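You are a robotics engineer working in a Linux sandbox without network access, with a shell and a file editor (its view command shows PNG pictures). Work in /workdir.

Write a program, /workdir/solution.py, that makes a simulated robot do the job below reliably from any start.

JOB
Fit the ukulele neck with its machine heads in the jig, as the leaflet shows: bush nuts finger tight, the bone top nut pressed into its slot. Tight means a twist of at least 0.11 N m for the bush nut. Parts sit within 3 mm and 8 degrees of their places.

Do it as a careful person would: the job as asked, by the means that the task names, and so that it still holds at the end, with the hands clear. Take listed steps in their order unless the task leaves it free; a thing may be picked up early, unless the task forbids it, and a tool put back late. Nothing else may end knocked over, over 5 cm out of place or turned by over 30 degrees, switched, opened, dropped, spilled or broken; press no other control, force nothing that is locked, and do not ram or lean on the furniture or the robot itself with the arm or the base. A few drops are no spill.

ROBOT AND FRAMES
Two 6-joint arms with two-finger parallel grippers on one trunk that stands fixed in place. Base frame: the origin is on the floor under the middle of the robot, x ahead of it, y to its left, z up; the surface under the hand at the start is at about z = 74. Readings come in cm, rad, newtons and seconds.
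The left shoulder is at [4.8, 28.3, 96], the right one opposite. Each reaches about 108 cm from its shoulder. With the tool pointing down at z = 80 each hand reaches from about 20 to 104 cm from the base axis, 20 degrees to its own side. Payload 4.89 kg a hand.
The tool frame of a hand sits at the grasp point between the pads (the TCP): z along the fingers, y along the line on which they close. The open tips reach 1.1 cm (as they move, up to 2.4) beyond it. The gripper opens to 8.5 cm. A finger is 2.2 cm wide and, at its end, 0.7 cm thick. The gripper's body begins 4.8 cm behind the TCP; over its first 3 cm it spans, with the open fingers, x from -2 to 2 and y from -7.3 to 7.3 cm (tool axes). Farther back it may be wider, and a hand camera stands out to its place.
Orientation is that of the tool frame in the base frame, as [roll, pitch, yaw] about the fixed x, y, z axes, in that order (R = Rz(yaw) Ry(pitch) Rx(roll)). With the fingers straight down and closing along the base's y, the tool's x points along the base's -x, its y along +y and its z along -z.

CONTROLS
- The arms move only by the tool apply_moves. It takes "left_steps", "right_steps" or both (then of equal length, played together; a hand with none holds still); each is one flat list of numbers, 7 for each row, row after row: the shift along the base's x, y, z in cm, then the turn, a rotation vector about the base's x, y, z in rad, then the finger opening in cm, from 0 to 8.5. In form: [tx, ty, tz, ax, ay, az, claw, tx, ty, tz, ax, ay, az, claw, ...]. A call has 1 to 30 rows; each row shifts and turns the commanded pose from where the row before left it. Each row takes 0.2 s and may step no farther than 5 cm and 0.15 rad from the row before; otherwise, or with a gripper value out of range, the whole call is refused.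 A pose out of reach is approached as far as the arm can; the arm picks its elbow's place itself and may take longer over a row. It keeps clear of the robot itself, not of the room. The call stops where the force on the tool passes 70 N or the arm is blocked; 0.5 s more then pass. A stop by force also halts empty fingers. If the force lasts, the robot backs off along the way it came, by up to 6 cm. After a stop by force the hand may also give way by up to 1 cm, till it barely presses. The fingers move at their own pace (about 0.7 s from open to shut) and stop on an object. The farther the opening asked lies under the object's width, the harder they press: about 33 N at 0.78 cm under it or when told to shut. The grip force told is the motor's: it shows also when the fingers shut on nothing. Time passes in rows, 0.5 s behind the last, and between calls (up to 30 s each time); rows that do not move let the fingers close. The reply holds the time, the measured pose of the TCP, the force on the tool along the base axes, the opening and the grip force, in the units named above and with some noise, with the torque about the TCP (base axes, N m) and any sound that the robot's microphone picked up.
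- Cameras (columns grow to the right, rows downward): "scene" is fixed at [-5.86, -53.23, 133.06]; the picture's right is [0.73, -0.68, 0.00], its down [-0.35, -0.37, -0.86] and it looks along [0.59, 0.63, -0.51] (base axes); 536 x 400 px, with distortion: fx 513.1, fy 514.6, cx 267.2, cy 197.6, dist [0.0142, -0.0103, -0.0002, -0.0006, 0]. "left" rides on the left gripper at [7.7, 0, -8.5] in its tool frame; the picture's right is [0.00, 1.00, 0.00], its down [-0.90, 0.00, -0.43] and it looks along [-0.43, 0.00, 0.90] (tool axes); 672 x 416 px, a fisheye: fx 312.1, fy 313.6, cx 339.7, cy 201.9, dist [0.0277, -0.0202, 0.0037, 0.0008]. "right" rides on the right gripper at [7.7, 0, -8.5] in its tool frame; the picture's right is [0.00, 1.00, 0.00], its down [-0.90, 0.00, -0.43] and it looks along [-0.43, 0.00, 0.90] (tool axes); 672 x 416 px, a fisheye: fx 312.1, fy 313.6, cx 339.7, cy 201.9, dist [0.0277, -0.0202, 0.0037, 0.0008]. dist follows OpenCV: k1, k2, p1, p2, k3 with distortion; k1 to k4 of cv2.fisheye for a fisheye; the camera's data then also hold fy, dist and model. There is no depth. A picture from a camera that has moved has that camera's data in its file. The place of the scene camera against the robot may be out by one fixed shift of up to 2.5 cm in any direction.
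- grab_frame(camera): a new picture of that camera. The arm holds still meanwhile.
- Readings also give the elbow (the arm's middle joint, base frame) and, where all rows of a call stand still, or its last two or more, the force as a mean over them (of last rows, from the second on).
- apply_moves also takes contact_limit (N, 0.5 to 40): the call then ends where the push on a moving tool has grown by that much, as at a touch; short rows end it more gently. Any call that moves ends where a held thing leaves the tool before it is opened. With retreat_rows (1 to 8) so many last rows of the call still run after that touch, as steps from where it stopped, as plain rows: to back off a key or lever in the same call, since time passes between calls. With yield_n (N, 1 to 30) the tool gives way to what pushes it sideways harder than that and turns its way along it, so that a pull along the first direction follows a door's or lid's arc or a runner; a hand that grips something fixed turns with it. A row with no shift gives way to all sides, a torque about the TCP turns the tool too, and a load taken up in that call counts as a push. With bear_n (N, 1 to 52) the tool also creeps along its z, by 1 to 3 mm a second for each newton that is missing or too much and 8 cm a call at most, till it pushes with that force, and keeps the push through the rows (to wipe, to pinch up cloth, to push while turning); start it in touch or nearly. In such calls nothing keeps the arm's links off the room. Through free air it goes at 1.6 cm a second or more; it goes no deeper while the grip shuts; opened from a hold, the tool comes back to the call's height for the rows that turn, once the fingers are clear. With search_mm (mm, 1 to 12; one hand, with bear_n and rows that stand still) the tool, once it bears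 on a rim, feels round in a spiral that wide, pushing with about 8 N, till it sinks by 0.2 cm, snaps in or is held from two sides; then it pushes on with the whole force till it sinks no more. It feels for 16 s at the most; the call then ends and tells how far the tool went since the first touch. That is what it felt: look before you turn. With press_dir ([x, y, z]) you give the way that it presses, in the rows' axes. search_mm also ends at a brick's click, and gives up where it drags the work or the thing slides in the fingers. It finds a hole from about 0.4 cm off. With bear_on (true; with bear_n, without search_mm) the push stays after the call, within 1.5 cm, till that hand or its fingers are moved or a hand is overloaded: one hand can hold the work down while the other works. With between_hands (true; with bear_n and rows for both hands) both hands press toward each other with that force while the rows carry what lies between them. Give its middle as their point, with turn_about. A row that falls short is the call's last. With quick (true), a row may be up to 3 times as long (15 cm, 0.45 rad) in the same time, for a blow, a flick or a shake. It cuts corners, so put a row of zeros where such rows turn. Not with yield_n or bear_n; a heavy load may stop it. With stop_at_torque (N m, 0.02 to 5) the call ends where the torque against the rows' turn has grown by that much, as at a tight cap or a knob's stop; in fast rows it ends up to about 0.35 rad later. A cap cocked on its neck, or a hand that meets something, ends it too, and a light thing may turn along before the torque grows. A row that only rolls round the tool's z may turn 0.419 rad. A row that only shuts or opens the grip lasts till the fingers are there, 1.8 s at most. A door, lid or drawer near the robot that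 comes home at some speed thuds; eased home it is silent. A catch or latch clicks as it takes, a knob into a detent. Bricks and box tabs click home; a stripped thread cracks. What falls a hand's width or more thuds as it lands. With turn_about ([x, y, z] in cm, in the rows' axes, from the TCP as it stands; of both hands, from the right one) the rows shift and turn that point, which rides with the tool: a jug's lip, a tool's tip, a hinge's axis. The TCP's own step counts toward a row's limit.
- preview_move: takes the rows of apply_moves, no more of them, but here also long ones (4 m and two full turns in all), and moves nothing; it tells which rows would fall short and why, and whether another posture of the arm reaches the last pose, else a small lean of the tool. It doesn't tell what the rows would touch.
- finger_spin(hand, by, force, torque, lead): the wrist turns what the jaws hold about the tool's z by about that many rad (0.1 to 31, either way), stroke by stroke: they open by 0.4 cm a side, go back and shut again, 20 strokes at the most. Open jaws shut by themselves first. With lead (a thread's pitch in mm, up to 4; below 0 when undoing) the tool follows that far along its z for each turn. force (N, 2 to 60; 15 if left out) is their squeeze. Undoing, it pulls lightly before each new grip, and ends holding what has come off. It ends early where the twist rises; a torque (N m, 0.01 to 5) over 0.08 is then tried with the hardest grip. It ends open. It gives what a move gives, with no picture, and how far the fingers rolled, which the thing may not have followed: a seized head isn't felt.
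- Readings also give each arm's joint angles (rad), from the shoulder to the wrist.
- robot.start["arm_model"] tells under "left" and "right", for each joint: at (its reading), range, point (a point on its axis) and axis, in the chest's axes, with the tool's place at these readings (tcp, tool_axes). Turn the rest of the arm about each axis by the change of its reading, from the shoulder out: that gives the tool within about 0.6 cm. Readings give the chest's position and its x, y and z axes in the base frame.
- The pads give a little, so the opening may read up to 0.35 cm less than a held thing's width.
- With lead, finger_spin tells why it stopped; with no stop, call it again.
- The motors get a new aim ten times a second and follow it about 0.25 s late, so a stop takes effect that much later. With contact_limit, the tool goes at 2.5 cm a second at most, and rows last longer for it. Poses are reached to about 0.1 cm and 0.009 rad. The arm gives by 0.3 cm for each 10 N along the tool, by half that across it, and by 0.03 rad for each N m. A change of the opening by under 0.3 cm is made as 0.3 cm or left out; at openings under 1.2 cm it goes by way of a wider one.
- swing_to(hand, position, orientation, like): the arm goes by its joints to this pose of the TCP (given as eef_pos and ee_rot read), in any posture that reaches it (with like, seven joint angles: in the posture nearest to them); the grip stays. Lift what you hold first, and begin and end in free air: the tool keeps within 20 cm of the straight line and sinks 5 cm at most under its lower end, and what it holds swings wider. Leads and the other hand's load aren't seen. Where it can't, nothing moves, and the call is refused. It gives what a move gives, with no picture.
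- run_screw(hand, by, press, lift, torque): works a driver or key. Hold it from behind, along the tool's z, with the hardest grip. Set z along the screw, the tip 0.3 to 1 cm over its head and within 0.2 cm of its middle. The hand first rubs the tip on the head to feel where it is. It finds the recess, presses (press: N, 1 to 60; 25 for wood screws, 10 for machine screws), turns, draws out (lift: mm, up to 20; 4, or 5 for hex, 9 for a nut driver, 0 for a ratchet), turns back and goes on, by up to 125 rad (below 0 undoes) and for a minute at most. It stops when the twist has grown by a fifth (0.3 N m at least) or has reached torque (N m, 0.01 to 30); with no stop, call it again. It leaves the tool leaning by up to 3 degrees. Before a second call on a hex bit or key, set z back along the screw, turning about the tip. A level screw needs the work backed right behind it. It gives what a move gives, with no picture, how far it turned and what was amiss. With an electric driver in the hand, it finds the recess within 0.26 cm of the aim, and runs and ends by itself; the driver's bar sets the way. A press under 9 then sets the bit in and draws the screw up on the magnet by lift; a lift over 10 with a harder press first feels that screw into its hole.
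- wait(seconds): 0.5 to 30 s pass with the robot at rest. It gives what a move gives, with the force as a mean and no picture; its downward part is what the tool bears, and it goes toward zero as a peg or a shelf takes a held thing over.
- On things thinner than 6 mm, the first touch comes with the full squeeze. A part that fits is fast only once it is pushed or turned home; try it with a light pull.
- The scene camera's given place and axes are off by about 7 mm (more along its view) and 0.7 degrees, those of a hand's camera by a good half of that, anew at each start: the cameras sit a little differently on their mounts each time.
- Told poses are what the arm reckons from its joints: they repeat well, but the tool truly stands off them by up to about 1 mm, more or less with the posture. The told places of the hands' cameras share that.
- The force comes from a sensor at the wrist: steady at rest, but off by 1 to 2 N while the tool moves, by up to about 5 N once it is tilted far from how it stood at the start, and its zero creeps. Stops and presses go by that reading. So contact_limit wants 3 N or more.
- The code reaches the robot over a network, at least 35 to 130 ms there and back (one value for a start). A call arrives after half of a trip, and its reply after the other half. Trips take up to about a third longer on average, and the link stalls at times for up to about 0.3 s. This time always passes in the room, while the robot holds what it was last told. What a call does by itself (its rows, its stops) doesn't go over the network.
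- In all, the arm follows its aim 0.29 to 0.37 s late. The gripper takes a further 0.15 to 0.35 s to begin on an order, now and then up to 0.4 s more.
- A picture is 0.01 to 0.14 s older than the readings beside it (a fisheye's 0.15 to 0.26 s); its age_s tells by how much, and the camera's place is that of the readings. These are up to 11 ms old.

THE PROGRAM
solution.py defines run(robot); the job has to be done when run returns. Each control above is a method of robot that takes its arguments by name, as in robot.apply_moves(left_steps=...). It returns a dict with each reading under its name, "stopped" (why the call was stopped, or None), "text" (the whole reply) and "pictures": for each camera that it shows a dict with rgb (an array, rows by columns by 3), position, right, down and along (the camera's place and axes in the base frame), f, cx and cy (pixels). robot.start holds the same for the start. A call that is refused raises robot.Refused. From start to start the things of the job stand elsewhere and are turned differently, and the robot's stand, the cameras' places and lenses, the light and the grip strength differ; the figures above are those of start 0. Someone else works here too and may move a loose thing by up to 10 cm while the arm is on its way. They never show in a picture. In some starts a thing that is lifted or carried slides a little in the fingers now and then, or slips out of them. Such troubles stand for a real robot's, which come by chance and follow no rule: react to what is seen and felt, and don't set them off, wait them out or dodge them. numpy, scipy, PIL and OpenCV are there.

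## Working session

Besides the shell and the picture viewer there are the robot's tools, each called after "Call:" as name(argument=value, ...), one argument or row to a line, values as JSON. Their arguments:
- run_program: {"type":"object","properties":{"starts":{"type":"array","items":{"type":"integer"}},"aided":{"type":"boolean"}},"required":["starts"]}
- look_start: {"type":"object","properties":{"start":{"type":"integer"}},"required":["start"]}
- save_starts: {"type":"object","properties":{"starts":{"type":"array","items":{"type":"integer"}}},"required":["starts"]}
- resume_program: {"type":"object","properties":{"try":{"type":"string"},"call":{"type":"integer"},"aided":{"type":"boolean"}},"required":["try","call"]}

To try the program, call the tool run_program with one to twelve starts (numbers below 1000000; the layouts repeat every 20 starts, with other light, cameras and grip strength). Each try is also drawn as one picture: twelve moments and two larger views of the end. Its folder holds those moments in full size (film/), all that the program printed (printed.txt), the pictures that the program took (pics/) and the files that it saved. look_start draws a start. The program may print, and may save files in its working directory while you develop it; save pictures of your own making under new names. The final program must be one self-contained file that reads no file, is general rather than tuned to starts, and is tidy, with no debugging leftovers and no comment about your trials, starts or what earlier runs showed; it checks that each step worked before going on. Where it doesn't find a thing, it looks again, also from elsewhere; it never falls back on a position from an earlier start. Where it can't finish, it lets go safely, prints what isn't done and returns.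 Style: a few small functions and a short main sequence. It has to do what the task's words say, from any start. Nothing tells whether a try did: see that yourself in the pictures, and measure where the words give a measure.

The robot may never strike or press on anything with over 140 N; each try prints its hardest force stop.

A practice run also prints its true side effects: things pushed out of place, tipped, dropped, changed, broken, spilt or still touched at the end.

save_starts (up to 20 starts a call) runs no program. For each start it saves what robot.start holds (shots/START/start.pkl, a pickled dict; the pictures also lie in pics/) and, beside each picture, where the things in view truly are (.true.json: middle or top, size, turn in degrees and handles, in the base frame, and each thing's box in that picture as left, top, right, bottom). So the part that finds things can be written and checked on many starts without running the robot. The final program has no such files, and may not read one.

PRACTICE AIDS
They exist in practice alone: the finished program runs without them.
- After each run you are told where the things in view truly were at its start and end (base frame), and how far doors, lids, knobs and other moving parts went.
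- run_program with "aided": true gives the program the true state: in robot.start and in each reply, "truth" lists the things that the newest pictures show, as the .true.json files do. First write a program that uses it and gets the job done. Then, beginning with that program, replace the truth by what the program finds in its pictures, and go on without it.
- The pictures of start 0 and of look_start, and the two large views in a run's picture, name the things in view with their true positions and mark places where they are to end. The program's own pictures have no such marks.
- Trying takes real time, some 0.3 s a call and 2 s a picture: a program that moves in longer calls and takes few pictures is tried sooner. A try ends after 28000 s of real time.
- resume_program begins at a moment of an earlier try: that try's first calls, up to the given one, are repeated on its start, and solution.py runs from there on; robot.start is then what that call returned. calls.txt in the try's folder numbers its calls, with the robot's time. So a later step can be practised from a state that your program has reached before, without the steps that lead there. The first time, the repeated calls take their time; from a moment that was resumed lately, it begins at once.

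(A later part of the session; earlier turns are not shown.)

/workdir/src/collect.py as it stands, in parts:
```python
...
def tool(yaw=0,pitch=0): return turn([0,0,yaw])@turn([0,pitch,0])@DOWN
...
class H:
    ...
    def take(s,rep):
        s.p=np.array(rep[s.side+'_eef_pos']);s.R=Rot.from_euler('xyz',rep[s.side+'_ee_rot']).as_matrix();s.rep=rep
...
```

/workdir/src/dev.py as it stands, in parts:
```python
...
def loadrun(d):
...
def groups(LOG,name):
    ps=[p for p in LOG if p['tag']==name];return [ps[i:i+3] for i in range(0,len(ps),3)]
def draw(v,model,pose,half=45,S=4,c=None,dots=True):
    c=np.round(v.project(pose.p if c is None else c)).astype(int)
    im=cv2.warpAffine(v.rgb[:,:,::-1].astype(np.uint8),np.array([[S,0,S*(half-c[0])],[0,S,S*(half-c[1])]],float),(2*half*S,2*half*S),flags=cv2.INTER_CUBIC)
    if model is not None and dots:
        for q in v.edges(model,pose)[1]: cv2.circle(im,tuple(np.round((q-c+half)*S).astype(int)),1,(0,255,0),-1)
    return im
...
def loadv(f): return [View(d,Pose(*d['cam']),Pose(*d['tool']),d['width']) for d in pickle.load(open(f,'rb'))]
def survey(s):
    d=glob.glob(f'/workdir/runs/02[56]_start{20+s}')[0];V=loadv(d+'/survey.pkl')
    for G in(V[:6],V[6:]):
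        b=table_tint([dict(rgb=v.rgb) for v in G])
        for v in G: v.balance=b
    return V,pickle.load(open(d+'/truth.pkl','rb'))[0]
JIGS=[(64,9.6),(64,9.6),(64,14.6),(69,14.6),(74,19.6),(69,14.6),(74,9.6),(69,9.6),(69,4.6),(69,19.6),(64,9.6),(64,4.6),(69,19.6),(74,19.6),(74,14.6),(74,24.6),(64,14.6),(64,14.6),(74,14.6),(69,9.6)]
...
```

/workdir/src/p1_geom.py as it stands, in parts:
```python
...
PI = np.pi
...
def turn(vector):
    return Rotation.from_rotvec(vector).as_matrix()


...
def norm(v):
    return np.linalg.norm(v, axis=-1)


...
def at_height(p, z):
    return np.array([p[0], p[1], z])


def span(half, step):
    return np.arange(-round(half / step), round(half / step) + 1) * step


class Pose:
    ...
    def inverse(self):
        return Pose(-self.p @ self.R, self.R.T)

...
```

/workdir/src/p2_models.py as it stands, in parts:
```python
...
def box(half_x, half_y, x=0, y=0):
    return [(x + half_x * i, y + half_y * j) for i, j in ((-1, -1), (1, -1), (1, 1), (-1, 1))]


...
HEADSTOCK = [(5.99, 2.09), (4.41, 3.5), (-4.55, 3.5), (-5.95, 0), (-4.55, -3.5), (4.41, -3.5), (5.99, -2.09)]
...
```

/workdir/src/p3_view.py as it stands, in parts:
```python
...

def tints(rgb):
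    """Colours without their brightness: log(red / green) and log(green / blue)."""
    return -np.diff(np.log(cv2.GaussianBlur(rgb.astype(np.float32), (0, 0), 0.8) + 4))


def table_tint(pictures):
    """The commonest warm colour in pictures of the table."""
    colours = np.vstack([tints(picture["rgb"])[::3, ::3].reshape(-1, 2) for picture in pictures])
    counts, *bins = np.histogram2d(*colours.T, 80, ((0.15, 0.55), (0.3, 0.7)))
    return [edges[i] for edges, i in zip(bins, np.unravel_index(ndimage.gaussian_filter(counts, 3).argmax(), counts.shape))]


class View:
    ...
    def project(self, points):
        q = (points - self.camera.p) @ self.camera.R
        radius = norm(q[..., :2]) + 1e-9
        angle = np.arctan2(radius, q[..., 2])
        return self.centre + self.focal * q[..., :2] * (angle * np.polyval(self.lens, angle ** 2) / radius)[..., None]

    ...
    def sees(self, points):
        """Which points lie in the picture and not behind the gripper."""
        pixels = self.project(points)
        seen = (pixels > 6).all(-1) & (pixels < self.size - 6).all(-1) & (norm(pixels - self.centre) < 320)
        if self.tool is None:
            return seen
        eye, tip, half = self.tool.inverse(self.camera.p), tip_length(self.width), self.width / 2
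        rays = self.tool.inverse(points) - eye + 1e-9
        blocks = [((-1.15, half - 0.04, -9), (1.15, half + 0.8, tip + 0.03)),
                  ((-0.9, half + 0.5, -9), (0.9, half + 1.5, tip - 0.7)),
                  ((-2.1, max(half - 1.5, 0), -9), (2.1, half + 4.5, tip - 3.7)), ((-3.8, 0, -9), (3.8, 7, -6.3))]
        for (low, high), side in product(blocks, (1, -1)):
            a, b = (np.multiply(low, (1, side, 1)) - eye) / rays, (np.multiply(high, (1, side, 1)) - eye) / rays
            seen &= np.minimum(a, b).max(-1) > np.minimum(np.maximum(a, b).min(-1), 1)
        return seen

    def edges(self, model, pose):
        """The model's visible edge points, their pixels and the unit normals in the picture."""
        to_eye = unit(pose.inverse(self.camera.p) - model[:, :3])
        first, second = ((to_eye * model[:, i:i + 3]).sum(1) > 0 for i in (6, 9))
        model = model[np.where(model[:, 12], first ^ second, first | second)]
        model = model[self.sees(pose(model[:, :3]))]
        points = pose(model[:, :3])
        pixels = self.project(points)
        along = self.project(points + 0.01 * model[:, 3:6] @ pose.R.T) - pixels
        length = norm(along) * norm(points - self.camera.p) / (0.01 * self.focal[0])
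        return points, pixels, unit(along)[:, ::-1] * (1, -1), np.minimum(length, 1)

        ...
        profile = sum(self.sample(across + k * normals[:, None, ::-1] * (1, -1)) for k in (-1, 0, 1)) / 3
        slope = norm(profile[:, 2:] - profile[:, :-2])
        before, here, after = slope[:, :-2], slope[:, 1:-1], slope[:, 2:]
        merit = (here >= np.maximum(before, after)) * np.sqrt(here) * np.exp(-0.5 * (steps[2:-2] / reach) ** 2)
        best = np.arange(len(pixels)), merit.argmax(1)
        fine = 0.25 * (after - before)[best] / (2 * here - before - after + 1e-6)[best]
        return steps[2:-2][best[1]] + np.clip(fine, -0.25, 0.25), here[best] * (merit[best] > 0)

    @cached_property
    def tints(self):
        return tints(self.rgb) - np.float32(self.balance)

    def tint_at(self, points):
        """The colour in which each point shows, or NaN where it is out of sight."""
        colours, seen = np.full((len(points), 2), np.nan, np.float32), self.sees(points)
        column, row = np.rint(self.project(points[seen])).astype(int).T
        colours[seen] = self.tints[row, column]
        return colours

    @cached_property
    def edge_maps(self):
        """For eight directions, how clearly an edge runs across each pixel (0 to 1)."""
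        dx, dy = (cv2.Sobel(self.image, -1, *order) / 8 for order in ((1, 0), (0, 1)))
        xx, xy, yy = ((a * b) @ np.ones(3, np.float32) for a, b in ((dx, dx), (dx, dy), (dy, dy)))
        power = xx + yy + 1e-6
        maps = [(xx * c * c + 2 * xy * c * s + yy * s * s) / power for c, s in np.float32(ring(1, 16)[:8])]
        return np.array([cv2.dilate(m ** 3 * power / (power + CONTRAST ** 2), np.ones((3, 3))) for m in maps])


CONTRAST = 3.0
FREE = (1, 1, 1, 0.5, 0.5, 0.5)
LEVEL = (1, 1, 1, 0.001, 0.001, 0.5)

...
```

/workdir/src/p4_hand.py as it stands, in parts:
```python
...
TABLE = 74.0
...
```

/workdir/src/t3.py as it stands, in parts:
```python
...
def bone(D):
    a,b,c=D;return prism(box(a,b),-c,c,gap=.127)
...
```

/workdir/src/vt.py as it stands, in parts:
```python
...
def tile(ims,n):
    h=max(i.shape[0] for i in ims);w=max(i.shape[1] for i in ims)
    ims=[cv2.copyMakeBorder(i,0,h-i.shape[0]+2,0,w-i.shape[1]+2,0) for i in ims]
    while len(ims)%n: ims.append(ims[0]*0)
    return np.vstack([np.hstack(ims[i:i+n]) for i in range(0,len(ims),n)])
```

View /workdir/v/a.png

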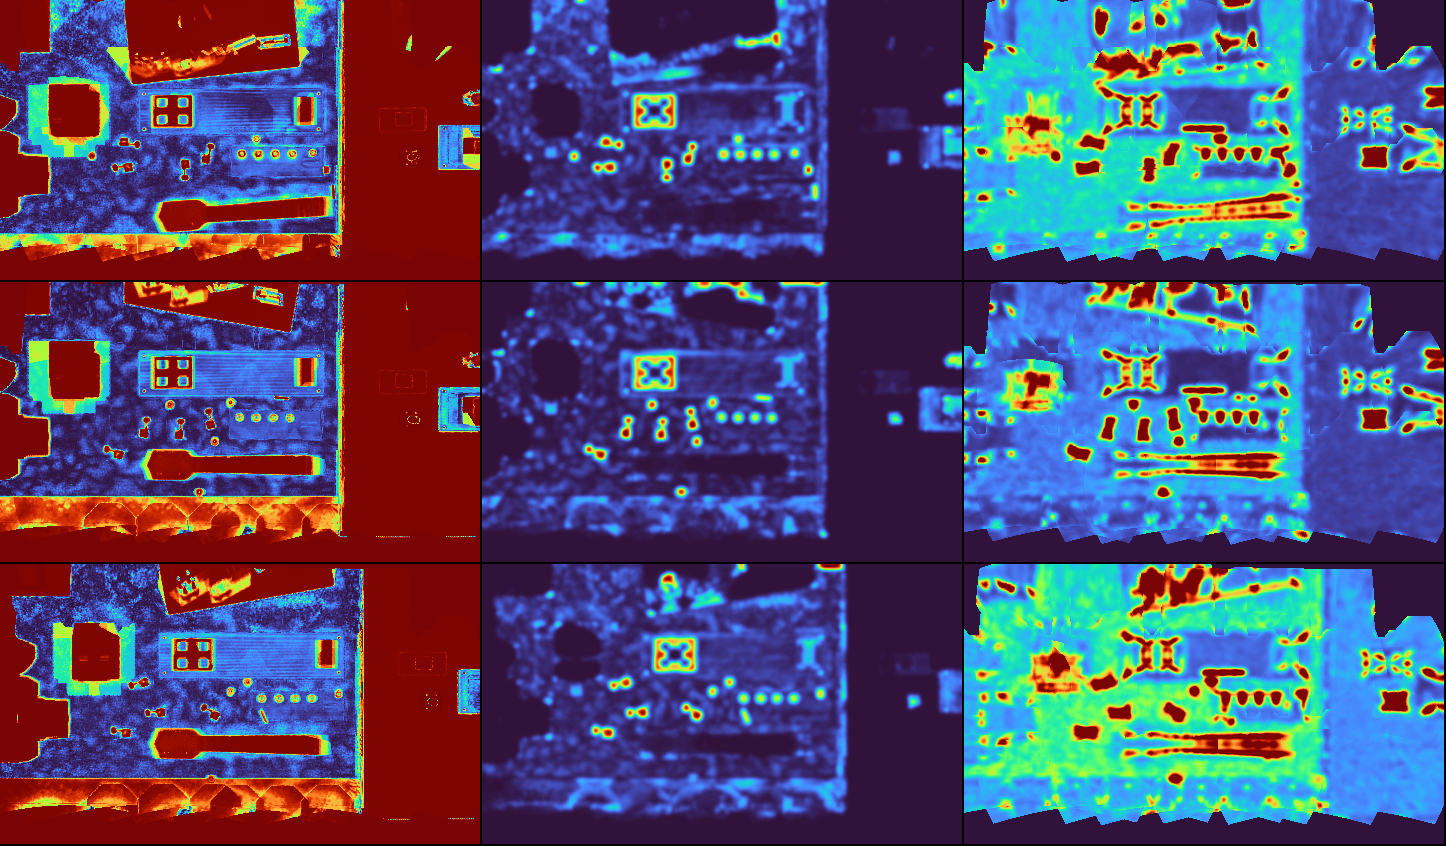

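```bash
cd /workdir; python3 - <<'EOF'
s=open('/workdir/src/p3_view.py').read()
a=s.index('    @cached_property\n    def tints');b=s.index('    @cached_property\n    def edge_maps')
s=s[:a]+s[b:]
s=s.replace('''

CONTRAST = 3.0''','''
    @cached_property
    def cues(self):
        """For each pixel: its tint, how unlike table and wood that is, and how far edges run all ways round it."""
        colours = tints(self.rgb) - np.float32(self.balance)
        edges = np.array([cv2.GaussianBlur(m, (0, 0), 6) for m in self.edge_maps])
        busy = (edges + np.roll(edges, 1, 0) + np.roll(edges, -1, 0)).min(0)
        return np.float32(np.dstack([colours, 1 - likeness(colours, BARE, *WOODS), busy]))

    def cues_at(self, points):
        """The cues where the points show, or NaN for those out of sight."""
        cues, seen = np.full((len(points), 4), np.nan, np.float32), self.sees(points)
        column, row = np.rint(self.project(points[seen])).astype(int).T
        cues[seen] = self.cues[row, column]
        return cues


CONTRAST = 3.0''')
s=s.replace('''def table_tint(''','''def likeness(colours, *wanted, spread=0.07):
    return np.nan_to_num(np.exp(-0.5 * np.min([norm(colours - tint) for tint in wanted], 0) ** 2 / spread ** 2))


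def table_tint(''')
s=s.replace('''def tints(rgb):''','''# Tints, less that of the table.
BARE, WOODS = (0, 0), [(-0.07, -0.085), (-0.11, -0.17), (-0.2, -0.17)]
GREY, RED, DARK, GREEN = (-0.3, -0.44), (0.13, -0.2), (-0.15, -0.42), (-0.65, -0.15)


def tints(rgb):''')
a=s.index("        rays = self.tool.inverse(points)");b=s.index("    def edges(")
s=s[:a]+'''        blocks = np.array([((-1.15, half - 0.04, -9), (1.15, half + 0.8, tip + 0.03)),
                           ((-0.9, half + 0.5, -9), (0.9, half + 1.5, tip - 0.7)),
                           ((-2.1, max(half - 1.5, 0), -9), (2.1, half + 4.5, tip - 3.7)), ((-3.8, 0, -9), (3.8, 7, -6.3))])
        walls = np.float32(np.vstack([blocks, blocks * (1, -1, 1)]) - eye).T[..., None]
        reach = walls / np.float32(self.tool.inverse(points) - eye + 1e-9).T[:, None, None]
        return seen & (reach.min(1).max(0) > np.minimum(reach.max(1).min(0), 1)).all(0)

'''+s[b:]
open('/workdir/src/p3_view.py','w').write(s)
EOF
cat > src/p5_find.py <<'EOF'
# ---------------------------------------------------------------- finding things

CELL = 0.25
CELLS = np.stack(np.meshgrid(np.arange(22, 92, CELL), np.arange(-62, 58, CELL), 0, indexing="ij"), -1)[:, :, 0]


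def chart(views, z):
    """The table from above: for each cell, the mean cues at height z in the four nearest views."""
    points = CELLS.reshape(-1, 3) + z * Z
    distances = np.array([norm(points - view.camera.p) for view in views])
    cues = np.full((*distances.shape, 4), np.nan, np.float32)
    for layer, near, view in zip(cues, distances < 42, views):
        layer[near] = view.cues_at(points[near])
    order = np.argsort(distances + 100 * np.isnan(cues[..., 0]), 0)[:4]
    cues = np.ma.masked_invalid(np.take_along_axis(cues, order[..., None], 0)).mean(0)
    return np.float32(cues.filled((9, 9, 1, 0))).reshape(*CELLS.shape[:2], 4)


def find_pattern(views, z, patches):
    """Where patches (outline, tint) lie best on the chart, as (likeness, pose); later ones cover earlier ones."""
    colours, trials = chart(views, z)[::2, ::2, :2], []
    maps = [np.float32(likeness(colours, tint, spread=0.13)) for _, tint in patches]
    half = int(max(norm(np.array(corners)).max() for corners, _ in patches) / (2 * CELL)) + 1
    for yaw in span(PI, PI / 60):
        stencil = np.zeros((2 * half + 1,) * 2, np.uint8)
        for k, (corners, _) in enumerate(patches, 1):
            cv2.fillPoly(stencil, [np.int32(np.rint(corners @ turn(yaw * Z)[1::-1, :2].T / (2 * CELL)) + half)], k)
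        score = sum(cv2.filter2D(m, -1, np.float32(stencil == k) / (stencil == k).sum(), borderType=cv2.BORDER_CONSTANT)
                    for k, m in enumerate(maps, 1))
        trials.append((score.max() / len(maps), Pose(CELLS[::2, ::2].reshape(-1, 3)[score.argmax()] + z * Z, turn(yaw * Z))))
    return max(trials, key=lambda trial: trial[0])


def nearest(views, point, count=4):
    return sorted((view for view in views if view.sees(point[None])[0]), key=lambda view: norm(view.camera.p - point))[:count]


def find_jig(views):
    return find_pattern(views, TABLE + 1.5, [(box(8, 5.3), WOODS[2]), (box(4.9, 3.9), GREY), (box(1.5, 2.5, 33.5), GREEN)])


def find_neck(views):
    return find_pattern(views, TABLE + 3, [(HEADSTOCK, RED), (box(9, 1.6, 16), DARK)])


def blobs(views, heights):
    """Points, clearest first, where something small lies."""
    levels = []
    for z in heights:
        cues = chart(views, z)
        small = cv2.morphologyEx(cues[..., 2], cv2.MORPH_TOPHAT, cv2.getStructuringElement(cv2.MORPH_ELLIPSE, (13, 13)))
        levels.append(cv2.GaussianBlur(small, (0, 0), 0.5 / CELL) + 0.4 * cues[..., 3])
    level = np.max(levels, 0)
    peaks = (level == ndimage.maximum_filter(level, 7)) & (level > 0.25)
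    points = CELLS[peaks] + np.take(heights, np.argmax(levels, 0)[peaks])[:, None] * Z
    return points[np.argsort(-level[peaks])]
EOF
cat > /tmp/a.py <<'EOF'
import sys;sys.path.insert(0,'/workdir/src')
exec(open('/workdir/src/dev.py').read())
def tpos(t):
    c=np.array(t['centre'],float)
    if t['name']=='machine head': c=at_height(c,74.6)-turn(np.radians(t['yaw']+90)*Z)@[1.5,-.2,0]
    return c
for s in range(20):
    V,T=survey(s);o=f'{s:2}';t0=time.time();B=blobs(V,TABLE+np.array([.4,1,1.6]));o+=f' | {len(B)}:'
    for n in ['bush nut','machine head','bone top nut','bush washer']:
        o+=' '+n[5]
        for t in T:
            if t['name']==n: d=norm((B-tpos(t))[:,:2]);o+=f' {d.argmin()}({d.min():.1f})'
    t1=time.time();q,J=find_jig(V);q2,N=find_neck(V);tn=[x for x in T if x['name']=='ukulele neck'][0]
    print(o,f'{t1-t0:.0f}s {q:.2f}',(J.p[:2]-JIGS[s]).round(1),round(np.degrees(J.yaw)),f'{q2:.2f}',(N((14.83,0,0))-tn['centre'])[:2].round(1),round(np.degrees(N.yaw)-tn['yaw']),f'{time.time()-t1:.0f}s')
EOF
python3 /tmp/a.py
```

```text
 0 | 146: n 7(0.1) 6(0.1) 4(0.0) 5(0.0) n 3(0.1) 2(0.2) 1(0.3) 0(0.1) t 30(1.1) w 11(0.0) 19(0.3) 20(0.2) 12(0.2) 3s 0.71 [0.  0.4] -90 0.91 [ 0.  -0.1] 0 3s
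 1 | 124: n 4(0.1) 6(0.1) 5(0.2) 12(0.1) n 1(0.0) 3(0.1) 2(0.2) 0(0.2) t 37(1.1) w 9(0.2) 81(0.7) 38(0.6) 13(0.2) 3s 0.71 [0.  0.4] -90 0.84 [ 0.3 -0.3] -2 3s
 2 | 128: n 9(0.2) 16(0.2) 10(0.2) 4(0.1) n 2(0.3) 3(0.1) 1(0.1) 0(0.2) t 31(1.1) w 11(0.2) 12(0.3) 19(0.2) 22(0.2) 2s 0.78 [0.  0.4] -90 0.90 [-0.3  0.1] -1 3s
 3 | 117: n 7(0.3) 5(0.4) 6(0.2) 4(0.2) n 2(0.3) 3(0.2) 1(0.2) 0(0.1) t 34(1.1) w 24(0.2) 23(0.5) 27(0.5) 29(0.1) 3s 0.71 [0.  0.4] -90 0.90 [ 0.1 -0.1] 0 3s
 4 | 137: n 5(0.0) 7(0.2) 6(0.1) 4(0.1) n 3(0.2) 0(0.3) 2(0.2) 1(0.4) t 34(1.2) w 14(0.1) 17(0.2) 18(0.4) 19(0.2) 2s 0.76 [0.  0.4] -90 0.93 [ 0.  -0.1] 0 3s
 5 | 131: n 6(0.0) 5(0.0) 8(0.1) 4(0.1) n 2(0.2) 1(0.1) 3(0.4) 0(0.0) t 38(0.8) w 33(0.1) 35(0.3) 30(0.3) 28(0.2) 3s 0.71 [0.  0.4] -90 0.90 [ 0.2 -0.3] 0 3s
 6 | 122: n 3(0.2) 7(0.2) 5(0.2) 6(0.1) n 4(0.1) 1(0.1) 2(0.0) 0(0.4) t 32(0.9) w 21(0.2) 13(0.2) 14(0.1) 17(0.2) 2s 0.70 [0.  0.4] -90 0.88 [0.2 0.1] 0 3s
 7 | 140: n 9(0.1) 11(0.4) 6(0.0) 10(0.1) n 3(0.1) 2(0.1) 0(0.2) 1(0.1) t 26(0.3) w 23(0.3) 22(0.4) 20(0.1) 21(0.3) 3s 0.75 [ 0.  -0.1] -90 0.92 [ 0.  -0.1] 0 3s
 8 | 138: n 4(0.1) 7(0.3) 6(0.1) 5(0.1) n 2(0.4) 1(0.3) 3(0.3) 0(0.1) t 38(1.1) w 32(0.2) 31(0.3) 33(0.3) 36(0.3) 3s 0.72 [0.  0.4] -90 0.88 [ 0.2 -0.2] -1 3s
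 9 | 144: n 7(0.0) 4(0.1) 6(0.0) 5(0.1) n 3(0.2) 0(0.3) 1(0.3) 2(0.4) t 28(0.9) w 30(0.3) 24(0.2) 26(0.3) 22(0.1) 3s 0.71 [0.  0.4] -90 0.87 [-0.1 -0.1] -1 3s
10 | 128: n 9(0.1) 6(0.1) 4(0.1) 8(0.2) n 2(0.4) 3(0.2) 1(0.2) 0(0.1) t 34(1.1) w 11(0.2) 17(0.2) 19(0.3) 14(0.1) 3s 0.76 [0.  0.4] -90 0.90 [-0.1 -0.4] 0 3s
11 | 144: n 5(0.2) 4(0.0) 6(0.1) 7(0.1) n 2(0.1) 3(0.1) 0(0.1) 1(0.2) t 45(1.0) w 53(0.2) 31(0.5) 16(0.3) 23(0.4) 3s 0.72 [0.  0.4] -90 0.89 [-0.3 -1.1] 0 3s
12 | 129: n 21(0.0) 4(0.1) 73(1.1) 5(0.2) n 3(0.1) 1(0.3) 2(0.0) 0(0.3) t 18(1.1) w 25(0.0) 22(0.2) 49(0.4) 46(1.8) 3s 0.73 [0.  0.4] -90 0.64 [-0.2 -0.1] 1 3s
13 | 131: n 11(0.1) 13(0.2) 4(0.0) 5(0.1) n 3(0.2) 0(0.1) 2(0.2) 1(0.3) t 27(0.9) w 20(0.2) 14(0.1) 18(0.1) 7(0.3) 3s 0.77 [0.  0.4] -90 0.88 [-0.1 -0.2] -1 3s
14 | 120: n 8(0.2) 7(0.3) 5(0.1) 41(0.4) n 1(0.0) 3(0.3) 0(0.1) 2(0.1) t 26(1.0) w 17(0.2) 19(0.2) 12(0.5) 4(0.2) 3s 0.75 [ 0.  -0.1] -90 0.86 [ 0.5 -0.4] 2 3s
15 | 115: n 6(0.2) 5(0.2) 9(0.2) 3(0.1) n 4(0.2) 1(0.2) 2(0.3) 0(0.2) t 33(1.2) w 23(0.2) 15(0.2) 14(0.2) 25(0.1) 3s 0.71 [0.  0.4] -90 0.87 [0.  0.4] -1 3s
16 | 135: n 5(0.1) 4(0.1) 12(0.1) 7(0.2) n 2(0.2) 1(0.3) 3(0.1) 0(0.1) t 29(1.0) w 13(0.3) 11(0.1) 14(0.3) 15(0.1) 3s 0.76 [0.  0.4] -90 0.92 [ 0.  -0.1] 0 3s
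17 | 137: n 5(0.0) 6(0.0) 7(0.2) 4(0.1) n 2(0.2) 1(0.1) 3(0.3) 0(0.2) t 27(1.1) w 47(0.1) 63(0.3) 15(0.2) 20(0.3) 3s 0.72 [0.  0.4] -90 0.70 [-0.9  0.3] 1 3s
18 | 127: n 8(0.1) 6(0.3) 9(0.2) 5(0.2) n 2(0.0) 3(0.1) 4(0.2) 0(0.2) t 38(1.0) w 15(0.2) 22(0.2) 13(0.2) 7(0.2) 3s 0.71 [ 0.  -0.1] -90 0.87 [ 0.3 -0.4] 2 3s
19 | 139: n 30(0.2) 6(0.1) 12(0.1) 16(0.1) n 2(0.1) 4(0.0) 3(0.2) 0(0.1) t 29(1.2) w 24(0.3) 25(0.2) 26(0.2) 27(0.2) 3s 0.72 [ 0.  -0.1] -90 0.90 [ 0. -0.] 1 3s
```

```bash
cd /workdir
cat > /tmp/a.py <<'EOF'
import sys;sys.path.insert(0,'/workdir/src')
exec(open('/workdir/src/dev.py').read())
ims=[]
V=loadv('/workdir/runs/024_start20/bone.pkl');P=Pose((57,-29.97,74.55),turn(np.radians(26.8)*Z))
ims+=[draw(v,None,P,42,4) for v in V]
v=loadv('/workdir/runs/024_start20/b.pkl')[0];ims.append(draw(v,None,Pose(v.tool((0,0,2.5))),56,3))
LOG,TR=loadrun('/workdir/runs/006_start12');G=groups(LOG,'bone top nut')[0];P=Pose(G[0]['thing']['centre'])
ims+=[draw(view(p),None,P,42,4) for p in G]
v=loadv('/workdir/runs/024_start20/done.pkl')[0];ims.append(draw(v,None,Pose((64.1,3.4,78.6)),56,3))
cv2.imwrite('/workdir/v/a.png',tile(ims,4))
EOF
python3 /tmp/a.py; ls runs/024_start20/*.pkl
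```

```text
runs/024_start20/b.pkl
runs/024_start20/bone.pkl
runs/024_start20/done.pkl
runs/024_start20/neck.pkl
```

View /workdir/v/a.png

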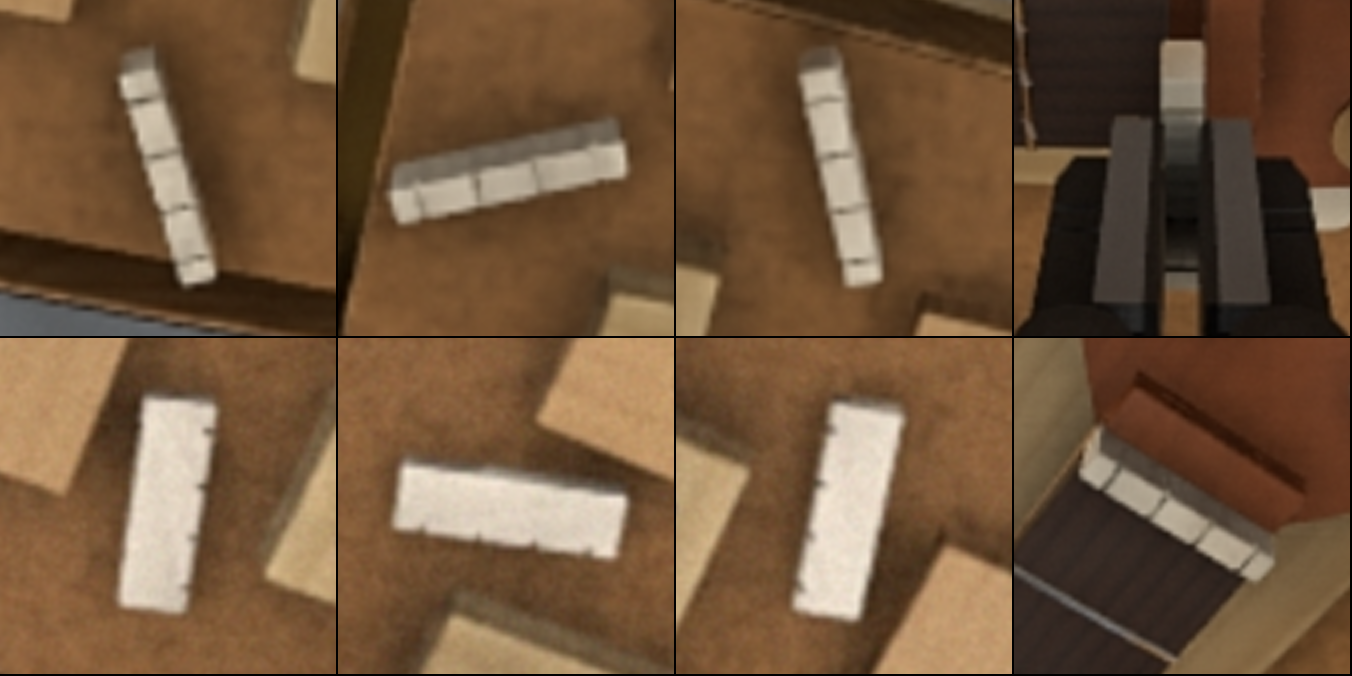

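```bash
cd /workdir; ls; ls src; cat build.sh; cat src/p1_geom.py src/p2_models.py
```

```text
__pycache__
build.sh
pics
runs
shots
solution.py
src
start0
tr.py
v
vt.py
cal1.py
cal2.py
cal3.py
cal4.py
cal5.py
collect.py
dev.py
p1_geom.py
p2_models.py
p3_view.py
p4_hand.py
p5_find.py
t1.py
t2.py
t3.py
t4.py
v1.py
vt.py
x0.py
x1.py
x2.py
x3.py
x4.py
#!/bin/bash
# build.sh [extra parts]: concatenates the source parts into solution.py
cd /workdir/src; cat p[0-9]_*.py "$@" > ../solution.py; python3 -m py_compile ../solution.py
"""Fits machine heads, neck, washers, bush nuts and bone nut together in the headstock jig.

Lengths are in cm, angles in rad. Each part is known by an edge model, which is fitted to
pictures of the hand cameras; each camera is first calibrated on its own fingers.
"""
from functools import cached_property
from itertools import product

import cv2
import numpy as np
from scipy import ndimage
from scipy.spatial.transform import Rotation

X, Y, Z = np.eye(3)
PI = np.pi


# ---------------------------------------------------------------- geometry

def turn(vector):
    return Rotation.from_rotvec(vector).as_matrix()


def turn_of(matrix):
    return Rotation.from_matrix(matrix).as_rotvec()


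def norm(v):
    return np.linalg.norm(v, axis=-1)


def unit(v):
    return v / (norm(v)[..., None] + 1e-12)


def wrap(angle, period=2 * PI):
    return (angle + period / 2) % period - period / 2


def bearing(v):
    return np.arctan2(v[1], v[0])


def between(a, b):
    """The angle between two unit vectors."""
    return np.arccos(np.clip(a @ b, -1, 1))


def swing(a, b):
    """The least rotation that takes unit vector a to b."""
    return turn(unit(np.cross(a, b)) * between(a, b))


def at_height(p, z):
    return np.array([p[0], p[1], z])


def span(half, step):
    return np.arange(-round(half / step), round(half / step) + 1) * step


class Pose:
    def __init__(self, p=(0, 0, 0), R=np.eye(3)):
        self.p, self.R = np.array(p, float), np.array(R, float)

    def __call__(self, points):
        return np.asarray(points) @ self.R.T + self.p

    def __mul__(self, other):
        return Pose(self(other.p), self.R @ other.R)

    def __add__(self, shift):
        return Pose(self.p + shift, self.R)

    @property
    def inverse(self):
        return Pose(-self.p @ self.R, self.R.T)

    @property
    def up(self):
        return self.R[:, 2]

    @property
    def yaw(self):
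        return bearing(self.R[:, 0])

    @property
    def tilt(self):
        return between(self.up, Z)


# ---------------------------------------------------------------- edge models
# A model is an array with a row for each edge point: place, direction, the normals of the two
# faces that meet there, and a flag for edges that show only as an outline.

def line(a, b, n1=Z, n2=Z, gap=0.15, outline_only=False):
    a, b = np.array(a, float), np.array(b, float)
    count = max(1, round(norm(b - a) / gap))
    return np.array([[*(a + (b - a) * (k + 0.5) / count), *unit(b - a), *n1, *n2, outline_only]
                     for k in range(count)])


def face(corners, z, gap=0.15, side=1):
    """The rim of a flat figure, seen from above (or from below, with side -1)."""
    points = [at_height(c, z) for c in corners]
    return np.vstack([line(a, b, side * Z, side * Z, gap) for a, b in zip(points, points[1:] + points[:1])])


def prism(corners, low, high, gap=0.15, rims=(0, 1)):
    points = np.array([at_height(c, 0) for c in corners])
    nexts = np.roll(points, -1, 0)
    normals = unit(np.cross(nexts - points, Z))
    edges = []
    for a, b, n, before in zip(points, nexts, normals, np.roll(normals, 1, 0)):
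        edges.append(line(a + low * Z, a + high * Z, n, before, gap, n @ before > 0.7))
        for rim in rims:
            z, cap = ((low, -Z), (high, Z))[rim]
            edges.append(line(a + z * Z, b + z * Z, cap, n, gap))
    return np.vstack(edges)


def ring(radius, sides=20, x=0, y=0):
    return [(x + radius * np.cos(a), y + radius * np.sin(a)) for a in np.arange(sides) * 2 * PI / sides]


def box(half_x, half_y, x=0, y=0):
    return [(x + half_x * i, y + half_y * j) for i, j in ((-1, -1), (1, -1), (1, 1), (-1, 1))]


def moved(model, pose):
    return np.hstack([pose(model[:, :3]), *(model[:, i:i + 3] @ pose.R.T for i in (3, 6, 9)), model[:, 12:]])


def outline(model):
    return np.hstack([model[:, :12], np.ones((len(model), 1))])


def walls(corners, height_x, height_y):
    """The outline of upright walls; those that face along x and along y differ in height."""
    points = [at_height(c, 0) for c in corners]
    return outline(np.vstack([line(a + h * Z, b + h * Z, Z if h else -Z, unit(np.cross(b - a, Z)), 0.2)
                              for a, b in zip(points, points[1:] + points[:1])
                              for h in (0, height_x if a[0] == b[0] else height_y)]))


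# Jig and neck: x runs toward the heel from the middle of the four pockets or holes.
GRID = [np.array([x, y, 0]) for x, y in box(2.6, 2.1)]
JIG = np.vstack([walls(box(1.145, 1.14, x, y)[::-1], 0.7, 0.33) for x, y, _ in GRID] + [walls(box(4.98, 3.98), 0.7, 0.55)])
HEADSTOCK = [(5.99, 2.09), (4.41, 3.5), (-4.55, 3.5), (-5.95, 0), (-4.55, -3.5), (4.41, -3.5), (5.99, -2.09)]
NECK = np.vstack([line((*a, 0), (*b, 0), gap=0.25) for a, b in zip(HEADSTOCK, HEADSTOCK[1:])]
                 + [face(ring(0.495, 20, x, y), 0) for x, y, _ in GRID]
                 + [face(box(0.445, 1.76, 5.49), 0.6, 0.25), face([(6.6, -1.8), (35.6, -2.3), (35.6, 2.3), (6.6, 1.8)], 0.94, 0.3)]
                 + [face(ring(0.257, 12, x), 0.94) for x in (16.5, 20.14, 24.86, 27.58, 31.11)])
# Machine head: x runs along the key from the middle of its underside.
BUTTON = [(3.3 + 0.67 * np.cos(a), 0.67 * np.sin(a) + 0.26 * np.sign(np.sin(a)) - 0.49) for a in (np.arange(16) + 0.5) * PI / 8]
HEAD = np.vstack([face(box(0.98, 0.98), 1), face(BUTTON, 0.75), prism(ring(0.47), 1.2, 2.9, rims=()),
                  prism(ring(0.28), 3.2, 4.45, rims=(1,)),
                  moved(prism(ring(0.133, 20, -0.75, -0.49), 1.3, 2.6, rims=()), Pose(R=turn(PI / 2 * Y)))])
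NUT = np.vstack([prism(ring(0.927, 6), -0.44, 0.44), face(ring(0.495), 0.44), face(ring(0.495), -0.44, side=-1)])
WASHER = np.vstack([prism(ring(0.95, 32), -0.1, 0.1, rims=(1,)), face(ring(0.52), 0.1)])
BONE = prism(box(0.29, 1.79), -0.55, 0.55)
```

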